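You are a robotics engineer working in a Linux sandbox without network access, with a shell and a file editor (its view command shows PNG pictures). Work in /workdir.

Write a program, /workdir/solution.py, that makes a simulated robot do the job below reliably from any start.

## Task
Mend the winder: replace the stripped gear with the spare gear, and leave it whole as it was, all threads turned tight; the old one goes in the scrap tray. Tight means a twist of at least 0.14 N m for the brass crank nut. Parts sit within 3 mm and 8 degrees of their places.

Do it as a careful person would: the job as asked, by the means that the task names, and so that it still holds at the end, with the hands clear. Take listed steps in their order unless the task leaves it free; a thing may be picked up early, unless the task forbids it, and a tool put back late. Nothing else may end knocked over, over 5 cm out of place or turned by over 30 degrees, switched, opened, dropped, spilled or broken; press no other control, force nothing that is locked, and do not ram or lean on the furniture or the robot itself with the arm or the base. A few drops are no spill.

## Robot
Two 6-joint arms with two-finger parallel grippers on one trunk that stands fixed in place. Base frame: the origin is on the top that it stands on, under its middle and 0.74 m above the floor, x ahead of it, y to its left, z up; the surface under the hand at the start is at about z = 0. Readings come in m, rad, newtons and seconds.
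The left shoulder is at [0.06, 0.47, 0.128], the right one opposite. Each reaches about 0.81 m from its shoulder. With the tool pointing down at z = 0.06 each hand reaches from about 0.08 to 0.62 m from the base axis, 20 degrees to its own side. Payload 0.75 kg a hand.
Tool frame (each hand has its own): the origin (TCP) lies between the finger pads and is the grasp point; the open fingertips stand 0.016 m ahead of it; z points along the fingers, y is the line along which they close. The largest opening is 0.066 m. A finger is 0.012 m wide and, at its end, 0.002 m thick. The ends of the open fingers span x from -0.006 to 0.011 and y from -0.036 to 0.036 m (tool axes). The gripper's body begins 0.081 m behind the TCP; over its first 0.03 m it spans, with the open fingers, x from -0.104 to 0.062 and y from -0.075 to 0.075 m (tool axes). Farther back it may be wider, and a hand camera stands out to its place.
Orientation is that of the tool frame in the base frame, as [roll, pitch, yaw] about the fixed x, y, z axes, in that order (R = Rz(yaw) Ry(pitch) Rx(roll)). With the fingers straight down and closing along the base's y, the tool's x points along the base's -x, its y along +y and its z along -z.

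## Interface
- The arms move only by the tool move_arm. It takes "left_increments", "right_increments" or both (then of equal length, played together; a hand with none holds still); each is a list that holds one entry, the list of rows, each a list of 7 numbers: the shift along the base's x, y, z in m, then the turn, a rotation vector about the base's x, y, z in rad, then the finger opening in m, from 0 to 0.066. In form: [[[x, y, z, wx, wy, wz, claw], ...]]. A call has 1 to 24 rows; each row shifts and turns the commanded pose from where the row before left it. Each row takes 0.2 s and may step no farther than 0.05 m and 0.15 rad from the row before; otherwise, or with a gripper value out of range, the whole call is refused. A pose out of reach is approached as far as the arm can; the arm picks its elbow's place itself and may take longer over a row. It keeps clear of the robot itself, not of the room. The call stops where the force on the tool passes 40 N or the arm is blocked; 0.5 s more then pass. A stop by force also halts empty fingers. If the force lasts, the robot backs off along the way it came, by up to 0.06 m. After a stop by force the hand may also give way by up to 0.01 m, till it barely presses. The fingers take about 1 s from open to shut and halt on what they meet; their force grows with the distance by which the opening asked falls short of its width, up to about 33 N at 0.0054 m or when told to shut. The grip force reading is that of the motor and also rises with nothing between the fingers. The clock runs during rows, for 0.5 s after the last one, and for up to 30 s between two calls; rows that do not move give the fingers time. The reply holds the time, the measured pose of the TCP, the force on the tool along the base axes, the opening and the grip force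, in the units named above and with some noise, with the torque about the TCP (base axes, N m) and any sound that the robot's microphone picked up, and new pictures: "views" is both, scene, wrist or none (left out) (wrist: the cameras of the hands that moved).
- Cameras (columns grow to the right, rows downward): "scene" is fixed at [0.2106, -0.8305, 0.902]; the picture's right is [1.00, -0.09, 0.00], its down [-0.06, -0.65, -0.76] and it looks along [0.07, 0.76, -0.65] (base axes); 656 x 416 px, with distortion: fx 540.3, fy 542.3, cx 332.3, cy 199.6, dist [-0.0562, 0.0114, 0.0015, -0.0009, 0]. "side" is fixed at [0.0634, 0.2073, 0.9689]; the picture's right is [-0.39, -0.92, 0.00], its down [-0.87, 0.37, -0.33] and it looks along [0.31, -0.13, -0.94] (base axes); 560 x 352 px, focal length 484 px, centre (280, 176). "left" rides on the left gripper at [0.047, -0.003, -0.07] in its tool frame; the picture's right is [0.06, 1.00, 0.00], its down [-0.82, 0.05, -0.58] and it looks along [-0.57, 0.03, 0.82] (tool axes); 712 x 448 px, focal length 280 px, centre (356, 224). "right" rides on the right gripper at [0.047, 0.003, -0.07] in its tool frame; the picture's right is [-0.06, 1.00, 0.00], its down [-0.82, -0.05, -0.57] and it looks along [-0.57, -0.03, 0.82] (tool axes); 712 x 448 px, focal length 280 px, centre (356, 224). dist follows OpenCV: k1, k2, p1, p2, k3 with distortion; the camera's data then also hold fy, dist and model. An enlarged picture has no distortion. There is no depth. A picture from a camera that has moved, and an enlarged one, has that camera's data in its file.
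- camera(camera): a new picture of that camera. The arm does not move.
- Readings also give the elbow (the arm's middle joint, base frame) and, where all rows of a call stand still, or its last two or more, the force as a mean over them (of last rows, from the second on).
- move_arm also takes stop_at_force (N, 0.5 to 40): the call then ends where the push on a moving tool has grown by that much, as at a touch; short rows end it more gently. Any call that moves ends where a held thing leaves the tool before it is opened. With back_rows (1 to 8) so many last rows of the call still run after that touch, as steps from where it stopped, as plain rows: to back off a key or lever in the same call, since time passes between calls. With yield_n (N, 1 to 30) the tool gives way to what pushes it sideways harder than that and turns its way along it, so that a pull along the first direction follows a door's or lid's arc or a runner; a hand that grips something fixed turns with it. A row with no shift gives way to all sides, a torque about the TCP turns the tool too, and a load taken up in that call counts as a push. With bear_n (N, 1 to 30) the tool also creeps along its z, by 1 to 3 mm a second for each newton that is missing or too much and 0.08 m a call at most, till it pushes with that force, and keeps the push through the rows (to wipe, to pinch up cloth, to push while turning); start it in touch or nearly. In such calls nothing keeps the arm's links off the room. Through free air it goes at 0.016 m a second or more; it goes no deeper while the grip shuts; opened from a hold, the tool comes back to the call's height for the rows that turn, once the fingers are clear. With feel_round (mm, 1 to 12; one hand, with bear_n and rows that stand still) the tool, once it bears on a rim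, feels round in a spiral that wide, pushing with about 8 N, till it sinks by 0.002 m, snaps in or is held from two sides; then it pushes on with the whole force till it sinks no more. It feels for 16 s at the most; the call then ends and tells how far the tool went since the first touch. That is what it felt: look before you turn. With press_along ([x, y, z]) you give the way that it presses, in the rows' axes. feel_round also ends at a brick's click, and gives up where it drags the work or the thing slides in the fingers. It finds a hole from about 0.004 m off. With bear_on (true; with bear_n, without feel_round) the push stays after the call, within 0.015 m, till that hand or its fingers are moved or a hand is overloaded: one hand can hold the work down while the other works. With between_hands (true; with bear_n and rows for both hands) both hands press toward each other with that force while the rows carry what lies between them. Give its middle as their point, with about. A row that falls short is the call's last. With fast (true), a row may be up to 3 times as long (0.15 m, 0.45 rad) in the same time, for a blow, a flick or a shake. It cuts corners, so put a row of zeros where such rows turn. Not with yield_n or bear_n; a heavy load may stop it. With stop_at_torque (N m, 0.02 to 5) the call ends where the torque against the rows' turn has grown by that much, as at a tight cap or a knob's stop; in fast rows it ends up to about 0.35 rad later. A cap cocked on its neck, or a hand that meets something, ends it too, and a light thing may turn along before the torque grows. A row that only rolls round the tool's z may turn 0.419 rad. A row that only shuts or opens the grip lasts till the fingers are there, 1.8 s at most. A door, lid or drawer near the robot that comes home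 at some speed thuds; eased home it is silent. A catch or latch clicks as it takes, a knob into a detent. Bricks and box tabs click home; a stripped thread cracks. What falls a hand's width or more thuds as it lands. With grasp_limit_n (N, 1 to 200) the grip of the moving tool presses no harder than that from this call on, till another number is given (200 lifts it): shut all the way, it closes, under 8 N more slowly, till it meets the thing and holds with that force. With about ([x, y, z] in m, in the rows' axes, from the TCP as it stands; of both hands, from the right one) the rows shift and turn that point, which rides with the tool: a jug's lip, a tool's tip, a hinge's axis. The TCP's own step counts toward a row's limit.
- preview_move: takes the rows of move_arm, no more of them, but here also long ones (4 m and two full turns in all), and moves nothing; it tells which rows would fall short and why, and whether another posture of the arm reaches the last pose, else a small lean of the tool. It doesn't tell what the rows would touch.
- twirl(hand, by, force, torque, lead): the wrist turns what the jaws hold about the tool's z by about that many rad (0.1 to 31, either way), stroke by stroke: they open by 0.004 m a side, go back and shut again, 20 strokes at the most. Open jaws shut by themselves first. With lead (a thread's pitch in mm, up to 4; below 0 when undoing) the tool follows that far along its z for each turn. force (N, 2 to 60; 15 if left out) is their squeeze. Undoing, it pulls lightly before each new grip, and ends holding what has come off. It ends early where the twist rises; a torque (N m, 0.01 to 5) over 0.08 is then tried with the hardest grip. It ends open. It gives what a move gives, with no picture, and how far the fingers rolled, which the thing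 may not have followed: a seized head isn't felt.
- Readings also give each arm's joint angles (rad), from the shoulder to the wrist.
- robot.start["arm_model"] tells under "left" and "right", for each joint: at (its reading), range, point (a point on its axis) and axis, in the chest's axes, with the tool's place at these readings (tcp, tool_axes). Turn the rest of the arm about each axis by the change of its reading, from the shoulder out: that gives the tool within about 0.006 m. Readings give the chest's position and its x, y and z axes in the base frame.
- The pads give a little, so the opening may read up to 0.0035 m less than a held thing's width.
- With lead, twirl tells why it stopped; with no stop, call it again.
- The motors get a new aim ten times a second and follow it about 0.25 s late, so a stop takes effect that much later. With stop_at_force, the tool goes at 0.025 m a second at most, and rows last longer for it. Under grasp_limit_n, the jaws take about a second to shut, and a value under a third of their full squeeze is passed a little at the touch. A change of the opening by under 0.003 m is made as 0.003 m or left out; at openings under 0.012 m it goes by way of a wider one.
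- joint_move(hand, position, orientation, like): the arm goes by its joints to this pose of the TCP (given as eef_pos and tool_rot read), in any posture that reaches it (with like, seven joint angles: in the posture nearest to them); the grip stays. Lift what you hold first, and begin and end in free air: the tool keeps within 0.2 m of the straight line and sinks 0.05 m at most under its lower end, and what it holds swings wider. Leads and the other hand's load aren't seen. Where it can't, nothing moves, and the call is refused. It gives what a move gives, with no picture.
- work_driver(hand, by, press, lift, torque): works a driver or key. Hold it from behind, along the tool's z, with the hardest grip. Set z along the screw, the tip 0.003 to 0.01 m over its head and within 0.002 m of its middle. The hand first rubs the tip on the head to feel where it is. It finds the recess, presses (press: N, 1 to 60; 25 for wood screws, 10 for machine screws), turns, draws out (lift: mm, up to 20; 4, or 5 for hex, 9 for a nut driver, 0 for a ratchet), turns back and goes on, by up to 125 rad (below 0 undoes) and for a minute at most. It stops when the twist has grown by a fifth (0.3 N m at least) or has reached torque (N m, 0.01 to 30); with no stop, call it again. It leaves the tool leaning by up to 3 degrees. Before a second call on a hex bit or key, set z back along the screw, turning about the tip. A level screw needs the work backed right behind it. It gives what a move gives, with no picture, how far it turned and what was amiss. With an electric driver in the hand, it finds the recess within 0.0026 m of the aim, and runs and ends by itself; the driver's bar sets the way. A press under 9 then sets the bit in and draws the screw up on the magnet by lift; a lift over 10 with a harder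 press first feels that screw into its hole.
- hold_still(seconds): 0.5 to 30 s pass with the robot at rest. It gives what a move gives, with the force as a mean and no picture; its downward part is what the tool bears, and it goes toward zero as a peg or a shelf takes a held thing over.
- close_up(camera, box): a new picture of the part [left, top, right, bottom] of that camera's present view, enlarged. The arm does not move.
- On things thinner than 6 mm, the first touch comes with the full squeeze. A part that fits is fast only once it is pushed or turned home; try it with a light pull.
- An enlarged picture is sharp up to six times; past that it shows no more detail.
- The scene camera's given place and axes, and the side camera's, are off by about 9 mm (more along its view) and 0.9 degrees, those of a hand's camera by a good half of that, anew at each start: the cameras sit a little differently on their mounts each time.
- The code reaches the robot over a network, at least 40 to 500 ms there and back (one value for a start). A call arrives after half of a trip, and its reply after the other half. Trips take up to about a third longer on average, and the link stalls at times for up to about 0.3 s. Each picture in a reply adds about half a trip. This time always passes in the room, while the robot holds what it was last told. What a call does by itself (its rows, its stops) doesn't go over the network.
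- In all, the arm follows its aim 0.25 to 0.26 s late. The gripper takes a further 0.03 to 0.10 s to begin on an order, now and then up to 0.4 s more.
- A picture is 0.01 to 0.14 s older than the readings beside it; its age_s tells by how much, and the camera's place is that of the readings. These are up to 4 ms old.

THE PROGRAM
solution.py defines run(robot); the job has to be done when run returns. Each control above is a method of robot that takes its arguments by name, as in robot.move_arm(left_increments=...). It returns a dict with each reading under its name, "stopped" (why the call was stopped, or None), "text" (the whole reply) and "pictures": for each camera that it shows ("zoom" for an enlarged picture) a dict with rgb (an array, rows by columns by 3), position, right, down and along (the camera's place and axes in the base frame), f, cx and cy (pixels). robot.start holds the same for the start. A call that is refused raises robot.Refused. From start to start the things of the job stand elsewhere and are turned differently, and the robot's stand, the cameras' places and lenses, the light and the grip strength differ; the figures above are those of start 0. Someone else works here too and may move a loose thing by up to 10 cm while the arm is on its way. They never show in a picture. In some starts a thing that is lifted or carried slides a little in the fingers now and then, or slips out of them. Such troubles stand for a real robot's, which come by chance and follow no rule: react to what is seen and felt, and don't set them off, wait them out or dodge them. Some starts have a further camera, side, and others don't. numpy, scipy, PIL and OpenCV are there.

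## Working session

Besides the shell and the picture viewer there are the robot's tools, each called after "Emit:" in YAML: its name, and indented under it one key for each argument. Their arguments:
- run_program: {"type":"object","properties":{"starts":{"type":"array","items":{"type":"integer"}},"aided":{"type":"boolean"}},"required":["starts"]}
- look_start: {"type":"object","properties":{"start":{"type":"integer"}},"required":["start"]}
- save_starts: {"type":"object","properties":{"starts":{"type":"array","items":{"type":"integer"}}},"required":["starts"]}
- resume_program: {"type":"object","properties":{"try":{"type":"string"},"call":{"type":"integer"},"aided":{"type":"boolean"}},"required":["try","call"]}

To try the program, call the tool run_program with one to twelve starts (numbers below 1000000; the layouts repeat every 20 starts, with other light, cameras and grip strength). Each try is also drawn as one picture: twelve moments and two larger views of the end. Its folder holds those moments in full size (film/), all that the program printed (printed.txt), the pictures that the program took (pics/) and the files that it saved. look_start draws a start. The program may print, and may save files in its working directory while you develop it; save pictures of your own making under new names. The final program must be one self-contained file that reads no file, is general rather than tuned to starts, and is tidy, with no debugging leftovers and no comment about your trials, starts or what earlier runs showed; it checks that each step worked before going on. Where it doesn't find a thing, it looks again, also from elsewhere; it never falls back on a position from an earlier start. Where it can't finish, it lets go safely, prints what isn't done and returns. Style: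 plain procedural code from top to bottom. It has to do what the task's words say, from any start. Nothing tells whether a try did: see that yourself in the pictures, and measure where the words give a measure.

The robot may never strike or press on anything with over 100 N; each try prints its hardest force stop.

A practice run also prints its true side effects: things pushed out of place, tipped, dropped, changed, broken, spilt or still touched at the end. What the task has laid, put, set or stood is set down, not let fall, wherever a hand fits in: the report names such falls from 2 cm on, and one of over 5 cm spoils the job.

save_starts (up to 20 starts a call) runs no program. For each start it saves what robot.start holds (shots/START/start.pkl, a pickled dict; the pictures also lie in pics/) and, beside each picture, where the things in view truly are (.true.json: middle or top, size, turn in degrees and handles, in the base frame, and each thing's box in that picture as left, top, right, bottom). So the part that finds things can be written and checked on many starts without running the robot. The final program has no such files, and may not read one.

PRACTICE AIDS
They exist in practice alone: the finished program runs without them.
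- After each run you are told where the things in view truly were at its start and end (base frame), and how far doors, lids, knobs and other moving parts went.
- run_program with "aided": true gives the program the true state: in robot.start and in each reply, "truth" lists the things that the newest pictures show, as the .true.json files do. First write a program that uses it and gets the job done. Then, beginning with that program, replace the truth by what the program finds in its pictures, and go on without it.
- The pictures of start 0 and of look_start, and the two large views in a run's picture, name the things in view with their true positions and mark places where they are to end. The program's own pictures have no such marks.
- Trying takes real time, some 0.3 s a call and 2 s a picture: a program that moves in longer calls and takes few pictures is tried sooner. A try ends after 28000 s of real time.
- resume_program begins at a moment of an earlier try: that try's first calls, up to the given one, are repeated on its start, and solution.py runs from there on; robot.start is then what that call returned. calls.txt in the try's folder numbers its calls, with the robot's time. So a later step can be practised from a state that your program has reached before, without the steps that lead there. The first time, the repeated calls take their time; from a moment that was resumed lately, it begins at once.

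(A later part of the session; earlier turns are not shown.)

```bash
cd /workdir/dev; cat p5_room.py p6_handle.py
```

```text
from p4_parts import *
#---8<---

# ---------------------------------------------------------------- room on the bench
# The bench is a map of cells. What is not bare mat, the blue tray's floor or a known thing counts as an
# obstacle: a low one where it is small, and one that rises steeply where it is large.

CELL = 0.005
BENCH = np.stack(np.meshgrid(np.arange(-0.1, 0.75, CELL), np.arange(-0.8, 0.8, CELL), [0.0], indexing='ij'), -1)[:, :, 0]
TRAY_FLOOR = 0.005
LEVEL = 0.01


def cells_of(points):
    cells = np.rint((points[..., :2] - BENCH[0, 0, :2]) / CELL).astype(int)
    return np.clip(cells, 0, np.array(BENCH.shape[:2]) - 1)


def shadow(points):
    """The cells under the hull of these points."""
    hull = cv2.convexHull(np.ascontiguousarray(cells_of(points)[:, ::-1], np.int32))
    return cv2.fillConvexPoly(np.zeros(BENCH.shape[:2], np.uint8), hull, 1) > 0


def distance_from(mask):
    return cv2.distanceTransform((~mask).astype(np.uint8), cv2.DIST_L2, 5) * CELL


def heights_of(things):
    heights = np.zeros(BENCH.shape[:2])
    for item in things:
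        for solid in item.solids:
            points = apply(item.T, rims(solid))
            heights = np.maximum(heights, shadow(points) * points[:, 2].max())
    return heights


def map_bench(shop, views):
    clear = np.zeros(BENCH.shape[:2], bool)
    for view in views:
        pixels = project(view, BENCH)
        clear |= inside(view, pixels) & ~behind_fingers(view, pixels) & is_mat(sample(view.soft, pixels))
    clear = distance_from(distance_from(~clear) > CELL) < 1.5 * CELL
    clear |= distance_from(heights_of(standing(shop)) > 0) < 2.5 * CELL
    clear = distance_from(distance_from(clear) > CELL) > CELL
    tray = heights_of([shop.tray]) > 0 if shop.tray.place else np.zeros_like(clear)
    large = distance_from(distance_from(clear | tray) > 0.075) < 0.075
    shop.obstacles = np.where(clear, 0, np.minimum(0.028 + 2 * distance_from(~large), 0.27))
    shop.obstacles[tray] = np.where(distance_from(~tray) > 0.02, 0, 0.013)[tray]
    shop.ground = tray * TRAY_FLOOR


def ground_under(shop, points):
    return shop.ground[tuple(np.moveaxis(cells_of(points), -1, 0))]


def standing(shop, but=()):
    """The winder and those parts that are known to stand somewhere."""
    return [item for item in shop.items if item.place in ('winder', 'bench') and all(item is not b for b in but)]


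def room_around(shop, but=(), also=(), lowest=0.0):
    """For each level and cell, how far off the nearest obstacle is; unknown things count from the lowest height on."""
    things = standing(shop, but) + list(also) + [shop.scrap] * (shop.scrap.place is not None)
    heights, room = np.maximum(shop.obstacles * (shop.obstacles > lowest), heights_of(things)), []
    for z in np.arange(0, 0.4, LEVEL):
        beside = np.minimum(distance_from(heights > z + 0.002), 1.0)
        room.append(np.minimum(beside, room[-1] + LEVEL) if room else beside)
    return np.array(room, np.float32)


def clearance(room, poses, points):
    """How far each point lies from an obstacle, in each pose."""
    world = apply_each(poses, points)
    cells = cells_of(world)
    return room[np.clip(world[..., 2] / LEVEL + 0.25, 0, len(room) - 1).astype(int), cells[..., 0], cells[..., 1]]


def hand_points(opening):
    """Points on the fingers, the camera and the underside of the gripper's body, in the grip frame."""
    points = [[x, side * y, -h] for h in (0, 0.02, 0.04, 0.06, 0.08) for x in (-0.002 - 0.36 * h, 0.008 + 0.2 * h)
              for y in {opening / 2, opening / 2 + 0.45 * h} for side in (-1, 1)]
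    points += [[x, y, -0.078] for x in (0.035, 0.06) for y in (-0.02, 0, 0.02)]
    points += [[x, y, -0.097] for x in np.linspace(-0.104, 0.062, 8) for y in np.linspace(-0.075, 0.075, 7)]
    return np.array(points)


def collisions(room, poses, opening):
    """For each grip pose, whether the fingertips would touch something, plus whether the rest of the hand would."""
    points = hand_points(opening)
    touching, tips = clearance(room, poses, points) < 0.003, points[:, 2] > -0.03
    return np.sum([touching[:, tips].any(1), touching[:, ~tips].any(1)], 0)


def headroom(poses, points):
    """How far the points stay over the mat in each grip pose, those far up the hand keeping a margin."""
    return (apply_each(poses, points)[..., 2] + 0.1 * np.minimum(points[:, 2], 0)).min(1)


def wrist_bend(arm, poses):
    """The angle between the forearm and the fingers in each grip pose."""
    out = unit(poses[:, :3, 3] - WRIST * poses[:, :3, 2] - arm.points[1])
    stretch = np.minimum(span(arm, poses) / (2 * LINK), 1)[:, None]
    forearm = stretch * out - np.sqrt(1 - stretch ** 2) * unit(UP - out[:, 2:] * out)
    return np.arccos(np.clip(np.sum(forearm * poses[:, :3, 2], 1), -1, 1))


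def awkwardness(arm, room, poses, opening, sweep=0.0):
    """How badly each grip pose suits the arm, for nearness to obstacles and to the ends of its reach."""
    crowding = np.exp(-clearance(room, poses, hand_points(opening)) / 0.012)
    radius = np.linalg.norm(poses[:, :2, 3] - arm.points[1][:2], axis=1)
    turned, stretch = np.abs(twist(arm, poses)) + sweep, span(arm, poses)
    excess = [20 * (turned - 2.7), 50 * (stretch - 0.565), 400 * (stretch - LONGEST), 30 * (0.22 - radius),
              20 * (np.abs(wrist_bend(arm, poses) - 1.35) - 0.65), 3000 * (0.001 - headroom(poses, hand_points(opening)))]
    return 3 * crowding.max(1) + 0.3 * crowding.sum(1) + 0.05 * turned + np.maximum(excess, 0).sum(0)


def easiest(arm, room, poses, opening, sweep=0.0):
    return int(np.argmin(awkwardness(arm, room, np.array(poses), opening, sweep)))


def reaches(arm, point):
    return span(arm, fingers_down(point, 0.0)) < LONGEST - 0.008


def free_spot(shop, arm, item, hold, taker=None, lie=np.eye(4)):
    """A pose in which to set the part down: on the blue tray or out of the way, or within the taker's reach.

    A part that is to lie on its side will next be taken from the opposite side."""
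    room = room_around(shop, [item], [spot for name, spot in shop.reserved.items() if name != item.name and not taker])
    points = BENCH[::3, ::3].reshape(-1, 3)
    points = points + UP * ground_under(shop, points)[:, None]
    points = points[(np.linalg.norm(points - arm.points[1], axis=1) < 0.6) & (room[0][tuple(cells_of(points).T)] > 0.02)]
    poses = np.tile([upright(yaw=yaw) for yaw in ROUND], (len(points), 1, 1))
    poses[:, :3, 3] = np.repeat(points, len(ROUND), axis=0)
    grips = poses @ lie @ inv(hold)
    margin = clearance(room, poses, apply(lie, part_points(item)) * [1, 1, 0]).min(1)
    if not np.any(margin > 0.012):
        raise Failed(f'there is no room to set the {item.name} down')
    cost = awkwardness(arm, room, grips, item.opening) + 50 * (margin <= 0.012)
    cost += 2 * np.exp(-margin / (0.015 + 0.03 * tilt_of(lie)))
    if tilt_of(lie) > 1:
        opposite = pose(turn(np.pi * UP) @ (lie @ inv(hold))[:3, :3], apply(lie, item.stems[0].point))
        cost += awkwardness(arm, room, poses @ opposite, item.opening)
    if taker:
        cost += 60 * np.maximum(span(taker, grips) - 0.555, 0) + 2 * span(taker, grips) + span(arm, grips)
    else:
        cost += 8 * np.maximum(span(arm, grips) - 0.46, 0) - (poses[:, 2, 3] > 0)
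        cost += 2 * np.linalg.norm(poses[:, :2, 3] - shop.base.T[:2, 3], axis=1)
    return poses[np.argmin(cost)] @ lie


def reserve(shop, arm, item, taker=None):
    spot = thing(item.name, item.solids)
    spot.T = free_spot(shop, arm, item, inv(fingers_down(item.grasp, item.headings[0])), taker)
    shop.reserved[item.name] = spot


def other_arm(shop, arm):
    return shop.arms[shop.arms[0] is arm]


def travel(shop, arm, goal, **options):
    """Up, across and down to the goal, no higher than it takes to clear what is on the bench."""
    here, room, points = grip_pose(arm), room_around(shop), hand_points(arm.claw if arm.held is None else arm.opening)
    if arm.held is not None:
        points = np.vstack([points, apply(arm.hold, part_points(arm.held))])
    line = line_of_poses(arm, here, goal, 0.01)
    for height in np.arange(max(here[2, 3], goal[2, 3]), 0.4, 0.01):
        line[:, 2, 3] = height
        if clearance(room, line, points).min() > 0.017 and headroom(line, points).min() > 0.008:
            break
    if height > here[2, 3] + 0.004:
        move(arm, raised(here, height - here[2, 3]), 0.02, dwell=0, relax=False, learn=False)
    if height > goal[2, 3] + 0.004:
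        move(arm, line[-1], 0.035)
    return move(arm, goal, 0.035 if height <= goal[2, 3] + 0.004 else 0.02, **options)
from p5_room import *
#---8<---

# ---------------------------------------------------------------- finding things

HOVER = 0.045
PADS_MIDDLE = 0.003
SEEN = 0.45
SURE = 0.62
ASKEW = 0.12
TOPPLED = 0.5
HOPELESS = 200
NEAR = np.array([0.001, 0.001, 1e-5, 1e-5, 1e-5, 0.005])
LOOSE = np.array([0.01, 0.01, 0.004, 0.03, 0.03, 0.3])
FIXED = np.full(6, 1e-6)
SLIDING = np.array([0.004, 0.0005, 0.004, 0.02, 0.12, 0.03])


def on_winder(shop):
    return [item for item in shop.items if item.place == 'winder']


def in_the_way(shop, arm, but):
    """The things that may hide these from the hand's camera."""
    return standing(shop, but) + [item for item in [arm.held] if item is not None and all(item is not b for b in but)]


def look_closely(arm, item):
    view, (middle, size) = look(arm), bounds(item)
    return [view] if size > 0.067 else [view, enlarge(arm, view, apply(item.T, middle), size + 0.008)]


def side_of(arm):
    return np.sign(arm.points[1][1])


def nearest_arm(arms, point):
    return min(arms, key=lambda arm: span(arm, fingers_down(point, 0.0)))


def withdraw(shop, arm):
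    """Take the hand up and out to its own side."""
    rest = fingers_down([0.25, 0.45 * side_of(arm), 0.25], 0.0)
    if norm(gap(rest, grip_pose(arm))[:3]) > 0.03:
        travel(shop, arm, rest)


def survey(shop, turned=0.0):
    """Views of the whole bench from above, each empty hand taking its own side."""
    views = []
    for arm in [arm for arm in shop.arms if arm.held is None]:
        withdraw(shop, other_arm(shop, arm))
        side, arm.claw = side_of(arm), WIDE
        for x, y, heading in ((0.3, 0.42, 0.0), (0.42, 0.2, 0.0), (0.3, 0.1, -0.8), (0.18, 0.14, -0.8)):
            travel(shop, arm, fingers_down([x, y * side, 0.25], (heading + turned) * side))
            views.append(look(arm))
    return views


def look_around(shop, point, size=None):
    """Views of the point from three sides, by the nearest empty hand; with a size, each is followed by an enlarged one."""
    arm = nearest_arm([arm for arm in shop.arms if arm.held is None], point)
    withdraw(shop, other_arm(shop, arm))
    arm.claw, views = WIDE, []
    for heading in bearing(arm, upright(*point)) + np.array([-1.2, 0, 1.2]):
        outward = (apply(upright(*point, heading), [-0.07, 0, 0]) - arm.points[1]) * [1, 1, 0]
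        place = arm.points[1] + np.clip(norm(outward), 0.24, 0.5) * unit(outward)
        travel(shop, arm, fingers_down([*place[:2], 0.2], heading))
        views.append(look(arm))
        views += [enlarge(arm, views[-1], point, size)] if size else []
    return views


def levels_of(item):
    """The heights at which a thing can stand: on the mat, in a tray, on the winder or on its seat."""
    return {0.0, 0.005, 0.016, 0.026, 0.036, item.seat[2, 3]} if hasattr(item, 'seat') else {0.0}


def fit_resting(views, group, others, within=0.006):
    """Fit the group to the views; it is taken to stand upright on a known level unless that is plainly wrong."""
    lead = group[0]
    share = fit_shape(views, group, others, LOOSE, within)
    level = min(levels_of(lead), key=lambda z: abs(z - lead.T[2, 3]))
    note('  free', lead.name, round(share, 2), mm(lead.T))  #DEV
    if abs(level - lead.T[2, 3]) < 0.003 and tilt_of(lead.T) < 0.07:
        shift_group(group, upright(*lead.T[:2, 3], level, yaw_of(lead.T)))
        share = fit_shape(views, group, others, RESTING, 0.002)
    return share


def find_part(shop, item, views, near, radius):
    """Look closely at the likeliest places for a part, which may lie in any pose; tells whether it was found."""
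    others, (middle, size), was = standing(shop, [item]), bounds(item), item.T
    item.T = upright(0, 0, TRAY_FLOOR / 2, yaw_of(was))
    share = find_shape(views, [item], others, near, radius)
    note('  upright', round(share, 2), mm(item.T))  #DEV
    guesses, pivot = [item.T, was], part_points(item).mean(0)
    flips = [pose(rot, pivot - rot @ pivot) for rot in turn(np.pi * np.eye(4, 3))]
    points = BENCH[:, :, None] + np.outer(np.arange(0.004, 0.11, CELL), UP)
    chances = 1 / (1 + (shop.obstacles / 0.03) ** 2) / (1 + np.sum((BENCH - near)[..., :2] ** 2, -1) / radius ** 2)
    places = likely_places(views, item, others + [shop.scrap], points, chances[..., None])
    for place in [apply(guesses[0], middle)] * (share > SEEN) + places:
        close, floor = look_around(shop, place, size + 0.02), ground_under(shop, place)
        poses = guesses + likely_poses(close[::2], item, others + [shop.scrap], place)
        best_fit(close, item, others, [T @ flip for T in poses for flip in flips[::3]], FREE, max(0.005, size / 7), floor)
        if best_fit(close, item, others, [item.T @ flip for flip in flips], FREE, 0.005, floor) > SURE:
            if item is shop.cone and tilt_of(item.T) < ASKEW:
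                item.T = item.T @ upright(yaw=yaw_of(was) - yaw_of(item.T))
            fit_resting(close, [item], others, 0.002)
            item.place = 'winder' if norm(gap(item.T, seat_of(shop, item))[:3]) < 0.008 else 'bench'
            return True
    return False


def look_for(shop, lead):
    """Find a thing that is not where it was: near that place first, then all over the bench."""
    group, was = on_winder(shop) if lead is shop.base else [lead], lead.T.copy()
    near = apply(was, bounds(lead)[0])
    views = look_around(shop, near)
    for attempt, radius in enumerate((0.14, 0.3, 0.5)):
        views += survey(shop, 0.5 * attempt - 0.5) if attempt else []
        note('look_for', lead.name, attempt, mm(was))  #DEV
        if hasattr(lead, 'seat'):
            found = find_part(shop, lead, views, near, radius)
        else:
            found = find_shape(views, group, standing(shop, group), near, radius) > SEEN
        if found:
            return
        shift_group(group, was)
    raise Failed(f'the {lead.name} cannot be found')


def sight(shop, arm, group, views, slack=None, within=0.006):
    """Measure where the group stands; where it is not seen there, it has to be looked for."""
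    lead, was, others = group[0], group[0].T.copy(), in_the_way(shop, arm, group)
    share = fit_resting(views, group, others, within) if slack is None else fit_shape(views, group, others, slack, within)
    note('sight', lead.name, round(share, 2), views[0].exact, mm(lead.T), 'd', mm(gap(lead.T, was)))  #DEV
    if share < SEEN:
        shift_group(group, was)
        shop.lost = lead
        raise Mishap(f'the {lead.name} is not where it was')


def sight_winder(shop, arm, view, slack):
    """Measure where the winder stands, and then its cover and its base each by itself, as the cover has play."""
    sight(shop, arm, on_winder(shop), [view], slack)
    for item in (shop.cover, shop.base) if shop.cover.place == 'winder' else ():
        fit_shape([view], [item], in_the_way(shop, arm, [item]), NEAR, 0.003)
    note('    apart', mm(shop.base.T), mm(inv(shop.base.T) @ shop.cover.T), mm(inv(shop.base.T) @ shop.large.T))  #DEV


def sight_part(shop, arm, item):
    views = look_closely(arm, item)
    if item.place == 'winder':
        sight_winder(shop, arm, views[0], RESTING)
    on_thread = item is shop.nut and item.place == 'winder'
    sight(shop, arm, [item], views, LOOSE * [1, 1, 1, 0.01, 0.01, 0.01] if on_thread else None)


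# ---------------------------------------------------------------- taking and putting

def seat_of(shop, item):
    """The part's pose on the winder; the cone and the crank take the turn of their square shanks."""
    carrier = {'cone': shop.pinion, 'crank': shop.large}.get(item.name, shop.base)
    return upright(*(shop.base.T @ item.seat)[:3, 3], yaw_of(carrier.T))


def grasp_of(item, heading, ahead=0.0015):
    """The grip pose in the part's frame, the part lying this far from the last joint's axis toward the pads' middle."""
    return fingers_down(item.grasp + apply(upright(yaw=heading), [ahead, 0, 0]), heading)


def stem_grasps(item, stem):
    """Grasps across a stem, with their costs and widths; the hand should point from the part's top and bite deep."""
    leans = np.outer(np.arange(stem.leans[0], stem.leans[1] + 0.01, 0.07), [1, -1]).ravel()
    bites = np.array([-0.002, 0.001, 0.004])
    hands = np.array([fingers_down(np.zeros(3), 0.0, lean) @ upright(-PADS_MIDDLE, 0, bite) for lean in leans for bite in bites])
    grasps = np.vstack([upright(*stem.point, heading) @ hands for heading in stem.headings])
    costs = np.tile(np.subtract.outer(6 * np.abs(leans), 400 * bites).ravel(), len(stem.headings))
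    _, aslant, rising, _ = (item.T @ grasps)[:, 2].T
    usable = (rising < -0.66) & (np.abs(aslant) < 0.7)
    return grasps[usable], (5 + costs + 30 * np.abs(aslant))[usable], np.full(usable.sum(), stem.width)


def best_grasp(shop, arm, item):
    """The grasp that suits the part where it lies and, if it fits in one turn only, on its seat.

    A part that has toppled or is hemmed in is taken by a stem, and a grasp that has failed is shunned."""
    grasps = np.array([grasp_of(item, heading) for heading in item.headings])
    room, widths = room_around(shop, [item]), np.full(len(grasps), item.width)
    costs = awkwardness(arm, room, seat_of(shop, item) @ grasps, item.opening) * (item.symmetry > np.pi)
    costs += HOPELESS * (tilt_of(item.T) > TOPPLED) - costs.min()
    if item.place == 'bench':
        choices = [(grasps, costs, widths)] + [stem_grasps(item, stem) for stem in item.stems]
        grasps, costs, widths = map(np.concatenate, zip(*choices))
        costs += 10 * collisions(room_around(shop, [item], lowest=0.03), item.T @ grasps, item.opening)
        for failed in item.failed:
            apart = (item.T @ grasps - failed)[:, :3] / [0.6, 0.6, 0.6, 0.01]
            costs += 6 * np.exp(-np.sum(apart ** 2, (1, 2)))
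    costs += awkwardness(arm, room, item.T @ grasps, item.opening)
    best = np.argmin(costs)
    return Record(T=grasps[best], cost=costs[best], width=widths[best])


def taker_of(shop, arm, item):
    """The hand to pick the part up: this one, unless the other one gets at it much better."""
    point = apply(item.T, item.grasp)
    able = [hand for hand in shop.arms if reaches(hand, point)] or [nearest_arm(shop.arms, point)]
    return min(able, key=lambda hand: best_grasp(shop, hand, item).cost + 8 * (hand is not arm))


def approach(shop, arm, item, grasp):
    """Bring the open fingers round the part, measuring on the way where it is."""
    def short_by(distance):
        return item.T @ grasp @ upright(z=-distance)

    withdraw(shop, other_arm(shop, arm))
    arm.claw = item.opening
    for _ in range(3):
        travel(shop, arm, short_by(HOVER))
        sight_part(shop, arm, item)
        if norm(gap(short_by(HOVER), grip_pose(arm))[:2]) < 0.012:
            break
    move(arm, short_by(HOVER - 0.012), 0.01, dwell=0, relax=False, learn=False)
    move(arm, short_by(0.001), 0.008)
    settle(arm, short_by(0))


def cover_is_lifted(shop, arm):
    """Whether the cover has come up with a part that should have slid off its shank."""
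    cover, was = shop.cover, shop.cover.T
    share = fit_shape([look(arm)], [cover], in_the_way(shop, arm, [cover]), LOOSE, 0.008)
    change, cover.T = gap(cover.T, was), was
    note('cover lifted?', round(share, 2), mm(change))  #DEV
    return share < 0.35 or change[2] > 0.004 or norm(change[3:5]) > 0.06


def pick_up(shop, arm, item, width):
    """Take the part that lies between the open fingers, and lift it straight off what it sits on."""
    set_fingers(arm, 0.0)
    note('width', item.name, round(arm.opening * 1e3, 1))  #DEV
    if abs(arm.opening - width) > min(0.003, 0.7 * width):
        raise Mishap(f'the fingers have missed the {item.name}')
    views, stood = look_closely(arm, item), item.T
    share = fit_resting(views, [item], standing(shop, [item]), 0.004)
    note('in fingers', item.name, round(share, 2), mm(gap(item.T, stood)))  #DEV
    if share > SEEN:
        stood = item.T
    mounted, start = item.place == 'winder', grip_pose(arm)
    arm.held, arm.hold, arm.width, item.place = item, inv(views[0].T @ arm.grip) @ stood, arm.opening, 'hand'
    note('hold', item.name, mm(arm.hold))  #DEV
    move(arm, raised(start, 0.02 + mounted * item.entries[0]), 0.005)
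    note('lifted', item.name, mm(gap(grip_pose(arm), start)), round(arm.opening * 1e3, 1))  #DEV
    if mounted and shop.cover.place == 'winder' and cover_is_lifted(shop, arm):
        move(arm, start, 0.004, learn=False)
        dip(arm)
        let_go(arm, 'winder', stood)
        raise Mishap(f'the {item.name} has stuck')


def check_hold(shop, arm):
    """Look at the part in the hand, and follow it if it has slid or swung between the pads."""
    item = arm.held
    views = look_closely(arm, item)
    grip, was = views[0].T @ arm.grip, item.T.copy()
    spread = np.kron(np.eye(2), grip[:3, :3]) * SLIDING
    spread[:3, 3:] = np.cross(spread[3:, 3:].T, was[:3, 3] - grip[:3, 3]).T
    unmoved = fit_shape(views, [item], standing(shop), FIXED)
    slides = [(0, 0)] if unmoved > SURE else itertools.product((0, 0.004, 0.008), (0, -0.25, 0.25, -0.5, 0.5, -0.8, 0.8))
    poses = [grip @ pose(turn([0, swung, 0]), UP * slid) @ arm.hold for slid, swung in slides]
    share = best_fit(views, item, standing(shop), poses, spread @ spread.T, 0.006)
    note('check_hold', item.name, round(unmoved, 2), round(share, 2), views[0].exact, mm(gap(inv(grip) @ item.T, arm.hold)))  #DEV
    if share > max(SEEN, unmoved + 0.1):
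        arm.hold = inv(grip) @ item.T
    item.T = grip @ arm.hold
    if norm(gap(item.T, was)[3:]) > ASKEW:
        raise Mishap(f'the {item.name} has swung in the fingers')
    return views


def height_over(arm, goal):
    return (grip_pose(arm) @ arm.hold)[2, 3] - goal[2, 3]


def press_down(arm, angle=0.022):
    for _ in range(5):
        if not dip(arm, angle):
            return


def let_go(arm, place, spot):
    item, arm.held = arm.held, None
    item.T, item.place = spot, place
    set_fingers(arm, item.opening)
    move(arm, grip_pose(arm) @ upright(z=-HOVER), 0.008)


def set_down(shop, arm, spot):
    """Lower the held part to the spot till it stands, and let go."""
    item = arm.held
    travel(shop, arm, raised(spot, 0.02) @ inv(arm.hold))
    check_hold(shop, arm)
    move(arm, over(arm, spot @ inv(arm.hold), 0.004), 0.005)
    note('set_down', item.name, mm(spot), round(height_over(arm, spot) * 1e3, 1))  #DEV
    press_down(arm)
    note(' stands', round(height_over(arm, spot) * 1e3, 1))  #DEV
    stands = grip_pose(arm) @ arm.hold
    let_go(arm, 'bench', stands if tilt_of(spot) > ASKEW else upright(*stands[:2, 3], spot[2, 3], yaw_of(stands)))


def best_lie(arm):
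    """The held part's pose on the mat: as nearly upright as the hand can lean for it, or else squarely on its side."""
    lies = np.array([fingers_down(np.zeros(3), 0.0, lean) @ arm.hold for lean in np.arange(-1.0, 1.001, 0.005)])
    lies[:, 2, 3] -= apply_each(lies, part_points(arm.held))[..., 2].min(1)
    lacking = np.maximum(0.001 - headroom(lies @ inv(arm.hold), hand_points(arm.held.opening)), 0)
    tilts = np.arccos(np.clip(lies[:, 2, 2], -1, 1))
    lie = lies[np.argmin(np.where(tilts < 0.9, tilts, 1 + np.abs(tilts - np.pi / 2)) + 500 * lacking)]
    return lie if tilt_of(lie) > ASKEW else np.eye(4)


def park(shop, arm, item):
    spot = free_spot(shop, arm, item, arm.hold, lie=best_lie(arm))
    set_down(shop, arm, spot)
    shop.reserved.pop(item.name, None)
    shop.lost = item if tilt_of(spot) > ASKEW else None


def pass_on(shop, arm, item):
    set_down(shop, arm, free_spot(shop, arm, item, arm.hold, other_arm(shop, arm)))


def easiest_turn(shop, arm, spot):
    """Of the turns in which the held part fits the spot, the one that suits the arm best."""
    spots = [spot @ upright(yaw=yaw) for yaw in np.arange(0, 6.2, arm.held.symmetry)]
    return spots[easiest(arm, room_around(shop), [T @ inv(arm.hold) for T in spots], arm.held.opening)]


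def put_in_scrap(shop, arm, item):
    withdraw(shop, other_arm(shop, arm))
    spot = easiest_turn(shop, arm, raised(shop.scrap.T, 0.004))
    travel(shop, arm, raised(spot, 0.07) @ inv(arm.hold))
    sight(shop, arm, [shop.scrap], [look(arm)], RESTING, 0.012)
    set_down(shop, arm, pose(spot[:3, :3], shop.scrap.T[:3, 3] + 0.004 * UP))
    sight_part(shop, arm, item)
    if norm(gap(item.T, shop.scrap.T)[:2]) > 0.025:
        raise Mishap('the stripped gear is not in the scrap tray')


def lower_onto(arm, seat, wiggle):
    """Lower the held part over each pin or shank in turn and press it down; tells whether nothing was in its way."""
    for height in arm.held.entries:
        start = over(arm, raised(seat, height) @ inv(arm.hold), 0.003)
        move(arm, raised(start, 0.001), 0.006)
        settle(arm, start, 0.0005, 0.008)
        note(' entry', mm(inv(seat) @ grip_pose(arm) @ arm.hold))  #DEV
        going = True
        while height_over(arm, seat) > max(height - 0.004, 0.0018):
            if not going:
                note(' blocked', mm(inv(seat) @ grip_pose(arm) @ arm.hold))  #DEV
                return False
            going = dip(arm) or dip(arm, wiggle=wiggle)
        note(' in', mm(inv(seat) @ grip_pose(arm) @ arm.hold))  #DEV
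    if height_over(arm, seat) > 0.004:
        move(arm, over(arm, seat @ inv(arm.hold), 0.002), 0.003, learn=False)
        note(' down', mm(inv(seat) @ grip_pose(arm) @ arm.hold))  #DEV
    press_down(arm, 0.028)
    note(' pressed', mm(inv(seat) @ grip_pose(arm) @ arm.hold))  #DEV
    return True


def fit_on(shop, arm, item):
    """Put the held part on its seat, trying a little to each side where it does not go on."""
    withdraw(shop, other_arm(shop, arm))
    turned = inv(seat_of(shop, item)) @ easiest_turn(shop, arm, seat_of(shop, item))
    above = upright(z=item.entries[0] + 0.02)
    lookout = upright(0.11, 0, 0.09) if item is shop.cover else above
    for x, y, yaw in ((0, 0, 0), (0, 0, 0), (1, 0, 1), (-1, 0, -1), (0, 1, 2), (0, -1, -2), (0, 0, 3)):
        travel(shop, arm, seat_of(shop, item) @ turned @ lookout @ inv(arm.hold))
        sight_winder(shop, arm, check_hold(shop, arm)[0], NEAR)
        seat = seat_of(shop, item) @ turned @ upright(0.001 * x, 0.001 * y, 0, 0.25 * yaw * (item is shop.cone))
        if lookout is not above:
            travel(shop, arm, seat @ above @ inv(arm.hold))
            check_hold(shop, arm)
        if lower_onto(arm, seat, 0.015 if item is shop.cover else 0.12):
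            check_hold(shop, arm)
            note('seated?', item.name, mm(inv(seat) @ item.T))  #DEV
            if item.T[2, 3] - seat[2, 3] < 0.003:
                break
        move(arm, seat @ above @ inv(arm.hold), 0.004)
    else:
        park(shop, arm, item)
        raise Mishap(f'the {item.name} does not go on')
    let_go(arm, 'winder', upright(*item.T[:2, 3], seat[2, 3], yaw_of(item.T)))
    sight_part(shop, arm, item)
    miss = gap(item.T, seat_of(shop, item))
    note('after', item.name, mm(miss))  #DEV
    if norm(miss[:3]) > 0.0028 or tilt_of(item.T) > 0.07:
        raise Mishap(f'the {item.name} is not on its seat')


def back_off(shop, arm):
    """Open a hand that holds nothing, and take it up out of the way."""
    item = arm.held
    if has_dropped(arm):
        item.T, item.place, arm.held, shop.lost = grip_pose(arm) @ arm.hold, None, None, item
    if grip_pose(arm)[2, 3] < 0.16:
        if arm.held is None and arm.claw == 0:
            set_fingers(arm, arm.opening + 0.012)
        move(arm, raised(grip_pose(arm), HOVER), 0.008)


def recover(shop):
    for arm in shop.arms:
        back_off(shop, arm)
    if shop.lost is not None:
        look_for(shop, shop.lost)
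        shop.lost = None


def persist(shop, step, *args):
    """Do a step, and after a mishap do it anew."""
    for attempt in range(12):
        try:
            if attempt:
                recover(shop)
            return step(shop, *args)
        except Mishap as mishap:
            print(f'{mishap}; trying again')
            note('MISHAP', mishap)  #DEV
    raise Failed('it has gone wrong too often')


def carry(shop, arm, item, put):
    """Fetch the part and put it away with this hand; the other hand passes it over where it lies out of reach."""
    if arm.held is None:
        helper = other_arm(shop, arm)
        if helper.held is item or taker_of(shop, arm, item) is helper:
            persist(shop, carry, helper, item, pass_on)
        grasp = best_grasp(shop, arm, item)
        note('grasp', arm.name, item.name, round(grasp.cost, 1), mm(grasp.T), mm(item.T @ grasp.T))  #DEV
        if grasp.cost > HOPELESS:
            raise Failed(f'the {item.name} cannot be taken as it lies')
        item.failed.append(item.T @ grasp.T)
        approach(shop, arm, item, grasp.T)
        pick_up(shop, arm, item, grasp.width)
        item.failed.clear()
    if tilt_of(arm.hold) < np.pi - ASKEW or norm(apply(arm.hold, item.grasp)) > 0.02:
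        park(shop, arm, item)
        raise Mishap(f'the {item.name} lay askew in the fingers')
    put(shop, arm, item)
```

```bash
cd /workdir/dev; cat p7_job.py p4_parts.py; cat x4.py build.py mkres.py
```

```text
from p6_handle import *
#---8<---

# ---------------------------------------------------------------- the nut
# The crank's knob leaves the fingers a quarter of a turn, so the nut is turned in strokes. Where it turns hard,
# the strokes are short and the nut lies in the middle of the pads, so that it cannot roll out of them.

SWEEP = 0.81
SHORT = 0.45
THREAD = 0.0078
STROKE = 0.00125 * SWEEP / np.pi
TIGHT = 0.18


def nut_heading(shop, arm, way):
    """The hand's heading, in the nut's frame, at which a stroke begins; way is 1 to undo and -1 to tighten."""
    nut = shop.nut
    nut.T = upright(*nut.T[:3, 3], yaw_of(shop.crank.T))
    poses = [nut.T @ grasp_of(nut, heading) for heading in (0.0, np.pi)]
    return np.pi * easiest(arm, room_around(shop, [nut]), poses, nut.opening, SWEEP) - way * SWEEP


def nut_height(shop):
    """How far the nut stands over the crank."""
    return shop.nut.T[2, 3] - shop.nut.seat[2, 3] + THREAD


def stroke(arm, nut, angle, **options):
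    """Shut, turn, open and turn back; tells whether the twist ended the turn."""
    start = arm.command
    send(arm, [start], [0.0])
    if abs(arm.opening - nut.width) > 0.003:
        raise Mishap('the fingers have missed the nut')
    reply = send(arm, [start @ upright(yaw=-angle)], **options)
    note('  stroke', round(angle, 2), reply[arm.name + '_moment'][2], round(arm.opening * 1e3, 1), round(arm.q[5], 3), bool(reply['stopped']))  #DEV
    send(arm, [start @ upright(yaw=yaw_of(inv(start) @ arm.command)), start], [nut.opening] * 2)
    return bool(reply['stopped'])


def undo_nut(shop, arm):
    nut, heading = shop.nut, nut_heading(shop, arm, 1)
    approach(shop, arm, nut, grasp_of(nut, heading, PADS_MIDDLE))
    sight_part(shop, arm, nut)
    first = nut_height(shop)
    for _ in range(14):
        if nut_height(shop) < first + 0.0007:
            settle(arm, nut.T @ grasp_of(nut, heading, PADS_MIDDLE))
            for _ in range(2):
                stroke(arm, nut, SHORT)
            sight_part(shop, arm, nut)
            settle(arm, nut.T @ grasp_of(nut, heading))
        needed = max(2, int((THREAD - nut_height(shop)) / STROKE) + 3)
        for _ in range(min(needed, 5)):
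            stroke(arm, nut, 2 * SWEEP)
        sight_part(shop, arm, nut)
        note('nut height', round(nut_height(shop) * 1e3, 2))  #DEV
        settle(arm, nut.T @ grasp_of(nut, heading))
        if needed <= 5 and nut_height(shop) > THREAD - 0.0015:
            return
    raise Failed('the nut does not come undone')


def tighten_nut(shop, arm):
    nut, heading = shop.nut, nut_heading(shop, arm, -1)
    approach(shop, arm, nut, grasp_of(nut, heading))
    for _ in range(14):
        seated = any(stroke(arm, nut, -2 * SWEEP, stop_at_torque=0.1) for _ in range(5))
        sight_part(shop, arm, nut)
        note('nut height', round(nut_height(shop) * 1e3, 2))  #DEV
        if seated and nut_height(shop) < 0.0015:
            settle(arm, nut.T @ grasp_of(nut, heading, PADS_MIDDLE))
            if sum(stroke(arm, nut, -SHORT, stop_at_torque=TIGHT) for _ in range(3)) >= 2:
                return
        settle(arm, nut.T @ grasp_of(nut, heading))
    raise Failed('the nut does not come tight')


# ---------------------------------------------------------------- the job

def make_shop(robot):
    shop, mat = make_things(), Record(phase=None)
    shop.arms = [make_arm(robot, name, mat) for name in ('left', 'right')]
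    shop.items = [shop.base, shop.large, shop.pinion, shop.old, shop.spare, shop.cover, shop.cone, shop.crank, shop.nut]
    for item in shop.items[1:]:
        item.T = item.seat.copy()
    shop.nut.T, shop.spare.T = raised(shop.nut.seat, -THREAD), upright(z=TRAY_FLOOR)
    shop.reserved, shop.lost = {}, None
    shop.obstacles, shop.ground = np.zeros((2,) + BENCH.shape[:2])
    shop.views = calibrate_hands(shop.arms)
    return shop


def take_stock(shop):
    """Find the winder, the spare gear and the trays, and map the room on the bench."""
    for arm in sorted(shop.arms, key=lambda arm: -side_of(arm) * grip_pose(arm)[1, 3]):
        withdraw(shop, arm)
    winder = [item for item in shop.items if item is not shop.spare]
    for turned in (0.0, 0.5, -0.5):
        shop.views += survey(shop, turned)
        if min([find_fingers(arm, [view for view in shop.views if view.grip is arm.grip]) for arm in shop.arms]) < 0.6:
            raise Mishap('the fingers cannot be made out in the pictures')
        for group in (winder, [shop.scrap], [shop.spare], [shop.tray]):
            if group[0].place is None:
                share = find_shape(shop.views, group, standing(shop), (0.3, 0.0), 0.5)
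                note('found', group[0].name, round(share, 2), mm(group[0].T))  #DEV
                for item in group if share > SEEN else []:
                    item.place = 'winder' if group is winder else 'bench'
        missing = [item.name for item in (shop.base, shop.scrap, shop.spare) if item.place is None]
        if not missing:
            return map_bench(shop, shop.views)
    raise Failed(f'the {missing[0]} cannot be found')


def plan_room(shop, arm):
    """Keep room free for passing the gears between the hands, and for the large parts."""
    if not all(reaches(arm, item.T[:3, 3]) for item in (shop.spare, shop.scrap)):
        reserve(shop, arm, shop.spare, other_arm(shop, arm))
    reserve(shop, arm, shop.cover)
    reserve(shop, arm, shop.cone)


def measure_shank(shop, arm, gear):
    """Look from beside the gear's square shank how it is turned."""
    top = apply(gear.T, [0, 0, 0.05])
    heading = bearing(arm, gear.T)
    travel(shop, arm, fingers_down(top + apply(upright(yaw=heading), [0.01, 0, 0.035]), heading))
    view = look(arm)
    sight_winder(shop, arm, view, RESTING)
    views, was, fits = [view, enlarge(arm, view, top, 0.025)], gear.T.copy(), []
    for yaw in (0, -0.5, 0.5):
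        gear.T = was @ upright(yaw=yaw)
        share = fit_shape(views, [gear], standing(shop, [gear]), np.array([0.001] * 2 + [1e-5] * 3 + [0.3]), 0.003)
        fits.append((share, yaw_of(gear.T) - yaw_of(was)))
    note('shank', gear.name, [(round(s, 2), round(np.degrees(y), 1)) for s, y in fits])  #DEV
    share, yaw = max(fits)
    gear.T = was @ upright(yaw=wrap(yaw, np.pi / 2)) if share > SURE else was


def remove_nut(shop, arm):
    if shop.nut.place == 'winder':
        undo_nut(shop, arm)
        pick_up(shop, arm, shop.nut, shop.nut.width)
    carry(shop, arm, shop.nut, park)


def scrap_gear(shop, arm):
    carry(shop, arm if reaches(arm, shop.scrap.T[:3, 3]) else other_arm(shop, arm), shop.old, put_in_scrap)


def mount(shop, arm, item):
    if arm.held is None and item.place == 'bench' and (item is shop.cone or item is shop.crank):
        measure_shank(shop, arm, shop.pinion if item is shop.cone else shop.large)
    carry(shop, arm, item, fit_on)


def steps_of(shop):
    arm = nearest_arm(shop.arms, shop.base.T[:3, 3])
    return ([('take the nut off', remove_nut, arm)]
            + [(f'take the {item.name} off', carry, arm, item, park) for item in (shop.crank, shop.cone, shop.cover)]
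            + [('put the stripped gear in the scrap tray', scrap_gear, arm)]
            + [(f'fit the {item.name}', mount, arm, item) for item in (shop.spare, shop.cover, shop.cone, shop.crank, shop.nut)]
            + [('tighten the nut', tighten_nut, arm)])


def clear_hand(shop, arm):
    back_off(shop, arm)
    if arm.held is not None:
        park(shop, arm, arm.held)
    withdraw(shop, arm)


def run(robot):
    shop, steps = make_shop(robot), [('mend the winder',)]
    try:
        persist(shop, take_stock)
        steps = steps_of(shop)
        plan_room(shop, nearest_arm(shop.arms, shop.base.T[:3, 3]))
        while steps:
            checkpoint(shop, steps[0][0])  #DEV
            persist(shop, *steps[0][1:])
            steps.pop(0)
        print('The winder is mended, and the stripped gear is in the scrap tray.')
    except (Failed, robot.Refused) as trouble:
        print(f'Stopping, because {trouble}. Not done: {", ".join(step[0] for step in steps)}.')
        note('FAILED', trouble, traceback.format_exc()[-900:])  #DEV
    shop.lost = None
    for arm in shop.arms:
        try:
            persist(shop, clear_hand, arm)
        except (Failed, robot.Refused) as trouble:
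            print(f'The {arm.name} hand is not clear, because {trouble}.')
from p3_model import *
#---8<---

# ---------------------------------------------------------------- the winder's parts and the trays
# Each part's frame lies in the middle of its underside; the winder's x runs from the cone toward the crank.
# seat: the part's place on the winder (x, z). grasp: the point taken, in its frame. headings: the hand's turns
# that suit it. symmetry: the turn after which it fits again. opening, width: of the fingers, open and on it.
# entries: heights over its seat where it meets a pin or a shank. stems: the pieces by which it can be taken
# however it lies, each with its middle (x, z), its width, and the hand's leans from the part's top that reach it.

ROUND = np.arange(12) * np.pi / 6
LENGTHWISE = [np.pi / 2, -np.pi / 2]


def thing(name, solids, **facts):
    return Record(name=name, solids=solids, T=np.eye(4), place=None, **facts)


def part(name, solids, seat, grasp, headings, symmetry, opening, width, entries, *stems):
    return thing(name, solids, seat=upright(seat[0] / 1000, 0, seat[1] / 1000), grasp=np.array(grasp) / 1000,
                 headings=headings, symmetry=symmetry, opening=opening / 1000, width=width / 1000,
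                 entries=np.array(entries) / 1000, stems=stems, failed=[])


def stem(x, z, width, leans=(0.0, 2.8), headings=np.arange(48) * np.pi / 24):
    return Record(point=np.array([x, 0, z]) / 1000, width=width / 1000, leans=leans, headings=headings)


def middle_gear(name, colour):
    solids = [drum(colour, 0, 0, 21, 21, 0, 10, rough=1.5), drum(colour, 0, 0, 8.6, 8.6, 10, 16, edges=None),
              drum('shade', 0, 0, 4.33, 4.33, 16, 16.05), drum('shade', 0, 0, 4.33, 4.33, -0.05, 0)]
    return part(name, solids, (-7.5, 16), (0, 0, 2.2), ROUND, np.pi / 6, 55, 40.7, [16], stem(0, 5, 40.7))


def shafted_gear(name, x, radius, top):
    solids = [drum('black', 0, 0, radius, radius, 0, 10, rough=1.5), drum('black', 0, 0, 10, 10, 10, 35.5),
              block('black', -6.7, 6.7, -6.7, 6.7, 35.5, top)]
    return thing(name, solids, seat=upright(x / 1000, 0, 0.016))


def make_things():
    base = [block('wood', -102.1, 102.1, -55.1, 55.1, 4, 13.4), block('wood', -101.55, 101.55, -54.55, 54.55, 13.4, 14.6),
            block('wood', -99, 99, -52, 52, 14.6, 16, edges=None),
            drum('steel', 50, 0, 4, 4, 16, 78, edges='any'), drum('steel', 50, 0, 4, 3, 78, 80, edges='any'),
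            drum('steel', -7.5, 0, 3.8, 2, 16, 31.8, edges=None), drum('steel', -92, 45, 2, 2, 16, 90, edges=None),
            drum('steel', -95, 42, 9, 9, 90, 107, edges=None)]
    cover = [block('red', -65.8, 94.2, -43, 43, 17.3, 20.3), block('red', -5.3, 6.7, -21.5, 21.5, 20.3, 34)]
    cover += [block('red', -65.8, 94.2, y, y + 3, 0, 17.3) for y in (-43, 40)]
    cover += [block('red', x, x + 3, -40, 40, 0, 17.3) for x in (-65.8, 91.2)]
    cover += [drum('black', x, 0, 10.7, 10.7, z, z + 0.05) for x in (50, -43.6) for z in (20.3, 17.25)]
    cone = [drum('white', 0, 0, 38, 38, 0.3, 2.5), drum('white', 0, 0, 19.5, 19.5, 2.5, 11),
            drum('white', 0, 0, 19.5, 13.8, 11, 89.2), drum('shade', 0, 0, 9.9, 9.9, 89.2, 89.25)]
    crank = [drum('red', 0, 0, 13.8, 13.8, 0.2, 15.8), block('red', 10, 41, -7.9, 7.9, 0.2, 9.2),
             drum('black', 35, 0, 8.8, 8.8, 14.5, 36.2), drum('black', 35, 0, 5, 5, 9.2, 14.5, edges=None),
             block('black', -7.25, 7.25, -7.25, 7.25, 15.8, 15.85, edges='any')]
    nut = [drum('brass', 0, 0, 14.7, 14.7, 3.9, 14.5, edges=None), drum('brass', 0, 0, 14.7, 14.7, 14.5, 14.6, 'any', 0.4),
           drum('hole', 0, 0, 4.2, 4.2, 14.6, 14.65, edges='any'), drum('brass', 0, 0, 14.7, 14.7, 3.895, 3.9, 'any', 0.4),
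           drum('brass', 0, 0, 8.5, 8.5, 0, 3.85, edges=None), drum('hole', 0, 0, 4.6, 4.6, -0.05, 0, 'any', 0.4)]
    return Record(
        base=thing('winder', base), large=shafted_gear('large gear', 50, 35.5, 52), pinion=shafted_gear('pinion', -43.6, 15, 50),
        old=middle_gear('stripped gear', 'amber'), spare=middle_gear('spare gear', 'white'),
        cover=part('cover', cover, (0, 16.1), (0.7, 0, 23), LENGTHWISE, 2 * np.pi, 28, 11.1, [35, 18],
                   stem(0.7, 29, 11.1, (0.0, 1.0), LENGTHWISE), *[stem(x, 7, 2.1, (2.1, 2.8), LENGTHWISE) for x in (-64.3, 92.7)]),
        cone=part('cone', cone, (-43.6, 52.2), (0, 0, 63), ROUND, 2 * np.pi, 50, 29.7, [14], stem(0, 62, 30.5)),
        crank=part('crank', crank, (50, 52.3), (0, 0, 3.2), [0.0, np.pi], 2 * np.pi, 40, 25.8, [16], stem(35, 27, 16.5)),
        nut=part('nut', nut, (50, 76.6), (0, 0, 4), ROUND, np.pi / 6, 38, 28.3, [3.4], stem(0, 9.2, 28.3)),
        scrap=thing('scrap tray', [block('black', -64.7, 64.7, -49.3, 49.3, 21.2, 25.2, rough=0.6),
                                   block('black', -62.6, 62.6, -47.1, 47.1, 0, 21.2, rough=0.6)]),
        tray=thing('blue tray', [block('blue', -130, 130, -150, 150, 9.6, 12.2)]))

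# stress test: the fingers go slack at random moments while carrying
PLAN=Record(rows=None,lift=0,drops=set(),rng=None,travelling=False)
_send,_pick_up,_travel,_run=send,pick_up,travel,run
def pick_up(shop,arm,item,width):
    _pick_up(shop,arm,item,width); key=(item.name,PLAN.step)
    PLAN.rows=None
    if key not in PLAN.drops and PLAN.rng.random()<PLAN.p.get(item.name,0.3): PLAN.rows=int(PLAN.rng.integers(3,17))
    PLAN.drops.add(key)
def travel(*a,**k):
    PLAN.travelling=True
    try: return _travel(*a,**k)
    finally: PLAN.travelling=False
def send(arm,commands,claws=None,**options):
    if PLAN.rows is not None and PLAN.travelling and arm.held is not None:
        if len(commands)>PLAN.rows:
            k,PLAN.rows=PLAN.rows,None; commands=commands[:k+3]
            _send(arm,commands,[0.0]*max(len(commands)-3,0)+[arm.width+0.008]*min(3,len(commands)))
            note('DROP',arm.held.name,mm(grip_pose(arm)@arm.hold),'base',mm(dbg.SHOP[0].base.T))
            return _send(arm,[arm.command]*6,[arm.width+0.008]*2+[0.0]*4)
        PLAN.rows-=len(commands)
    return _send(arm,commands,claws,**options)
_checkpoint=checkpoint
def checkpoint(shop,name):
    PLAN.step=name; _checkpoint(shop,name)
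_recover=recover
def recover(shop):
    lost=shop.lost or next((a.held for a in shop.arms if has_dropped(a)),None)
    _recover(shop)
    if lost is not None: note('FOUND',lost.name,mm(lost.T),'in base',mm(inv(shop.base.T)@lost.T))
def run(robot):
    PLAN.rng=np.random.default_rng(int(np.asarray(robot.start['pictures']['left']['rgb']).sum())+SEED); PLAN.p=P
    robot=rec.Rec(robot); _run(robot); note('END',f'sim {robot.t:.0f} wall {dbg.time.time()-dbg.T0:.0f}')
SEED=1; P={'cover':0.4,'cone':0.45,'nut':0.45,'crank':0.45,'spare gear':0.5,'stripped gear':0.4}
"""build.py final | dev [checkpoint.pkl [steps]] : writes ../solution.py"""
import sys,glob,re
mode=sys.argv[1]; out=''
for f in sorted(glob.glob('/workdir/dev/p[1-9]_*.py')):
    if 'old' in f: continue
    t=open(f).read(); out+=t.split('#---8<---\n')[1] if '#---8<---' in t else t
    out+='\n'
out=out.rstrip()+'\n'
if mode=='final':
    out=''.join(l for l in out.splitlines(True) if '#DEV' not in l)
else:
    out="import sys; sys.path.insert(0,'/workdir/dev')\nfrom dbg import note,keep,mm,checkpoint,restore,stat\nimport dbg,rec,traceback\n"+out
    if len(sys.argv)>2 and sys.argv[2].endswith('.py'):
        out+=open(sys.argv[2]).read()
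    elif len(sys.argv)>2:
        n=int(re.search(r's(\d+)\.pkl',sys.argv[2]).group(1)); count=int(sys.argv[3]) if len(sys.argv)>3 else 99
        out+=f'''
def run(robot):
    robot=rec.Rec(robot,{n}); shop,first=restore(robot,{sys.argv[2]!r})
    steps=steps_of(shop); k=[s[0] for s in steps].index(first)
    for name,*step in steps[k:k+{count}]:
        checkpoint(shop,name); persist(shop,*step)
    checkpoint(shop,'end')
    if {count}==99:
        for arm in shop.arms: withdraw(shop,arm)
'''
    else:
        out+='''
_run=run
def run(robot):
    robot=rec.Rec(robot); _run(robot); note('END',f'sim {robot.t:.0f} wall {dbg.time.time()-dbg.T0:.0f}')
'''
open('/workdir/solution.py','w').write(out); print(len(out.splitlines()),'lines')
"""mkres.py RUN:call:item:steps ... -> x5.py (resume just after a drop)"""
import sys,glob,re,rec
tab={}
for a in sys.argv[1:]:
    run,call,item,steps=a.split(':'); call=int(call); L=rec.load(run)
    t=[r for n,_,_,r in L if n==call][0]['time_s']
    cp=max([f for f in glob.glob(f'/workdir/runs/{run}/s[0-9]*.pkl') if int(re.search(r's(\d+)\.pkl',f).group(1))<=call],key=lambda f:int(re.search(r's(\d+)\.pkl',f).group(1)))
    v=[int(l.split()[1][1:]) for l in open(f'/workdir/runs/{run}/out.txt') if l.split() and l.split()[0].isdigit() and int(l.split()[0])<=call][-1]
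    tab[t]=(call,cp,glob.glob(f'/workdir/runs/{run}/views/{v+1:03d}_*')[0],item,int(steps))
open('x5.py','w').write(f'''
TAB={tab!r}
def run(robot):
    call,cp,view,name,count=TAB[min(TAB,key=lambda t:abs(t-robot.start['time_s']))]
    robot=rec.Rec(robot,call); shop,first=restore(robot,cp)
    for k,(T,place) in dbg.loadview(view).things.items():
        if k!='lost': getattr(shop,k).T,getattr(shop,k).place=T,place
    for arm in shop.arms:
        take_readings(arm,robot.start); arm.command=chain(arm,at_rest(arm,arm.q))[0]; arm.held=None; arm.claw=0.0 if arm.opening<0.02 else arm.opening
    shop.lost=getattr(shop,name) if name else None; recover(shop)
    steps=steps_of(shop); k=[s[0] for s in steps].index(first)
    for name,*step in steps[k:k+count]:
        checkpoint(shop,name); persist(shop,*step)
    checkpoint(shop,'end')
    for arm in shop.arms: withdraw(shop,arm)
''')
print(tab)
```

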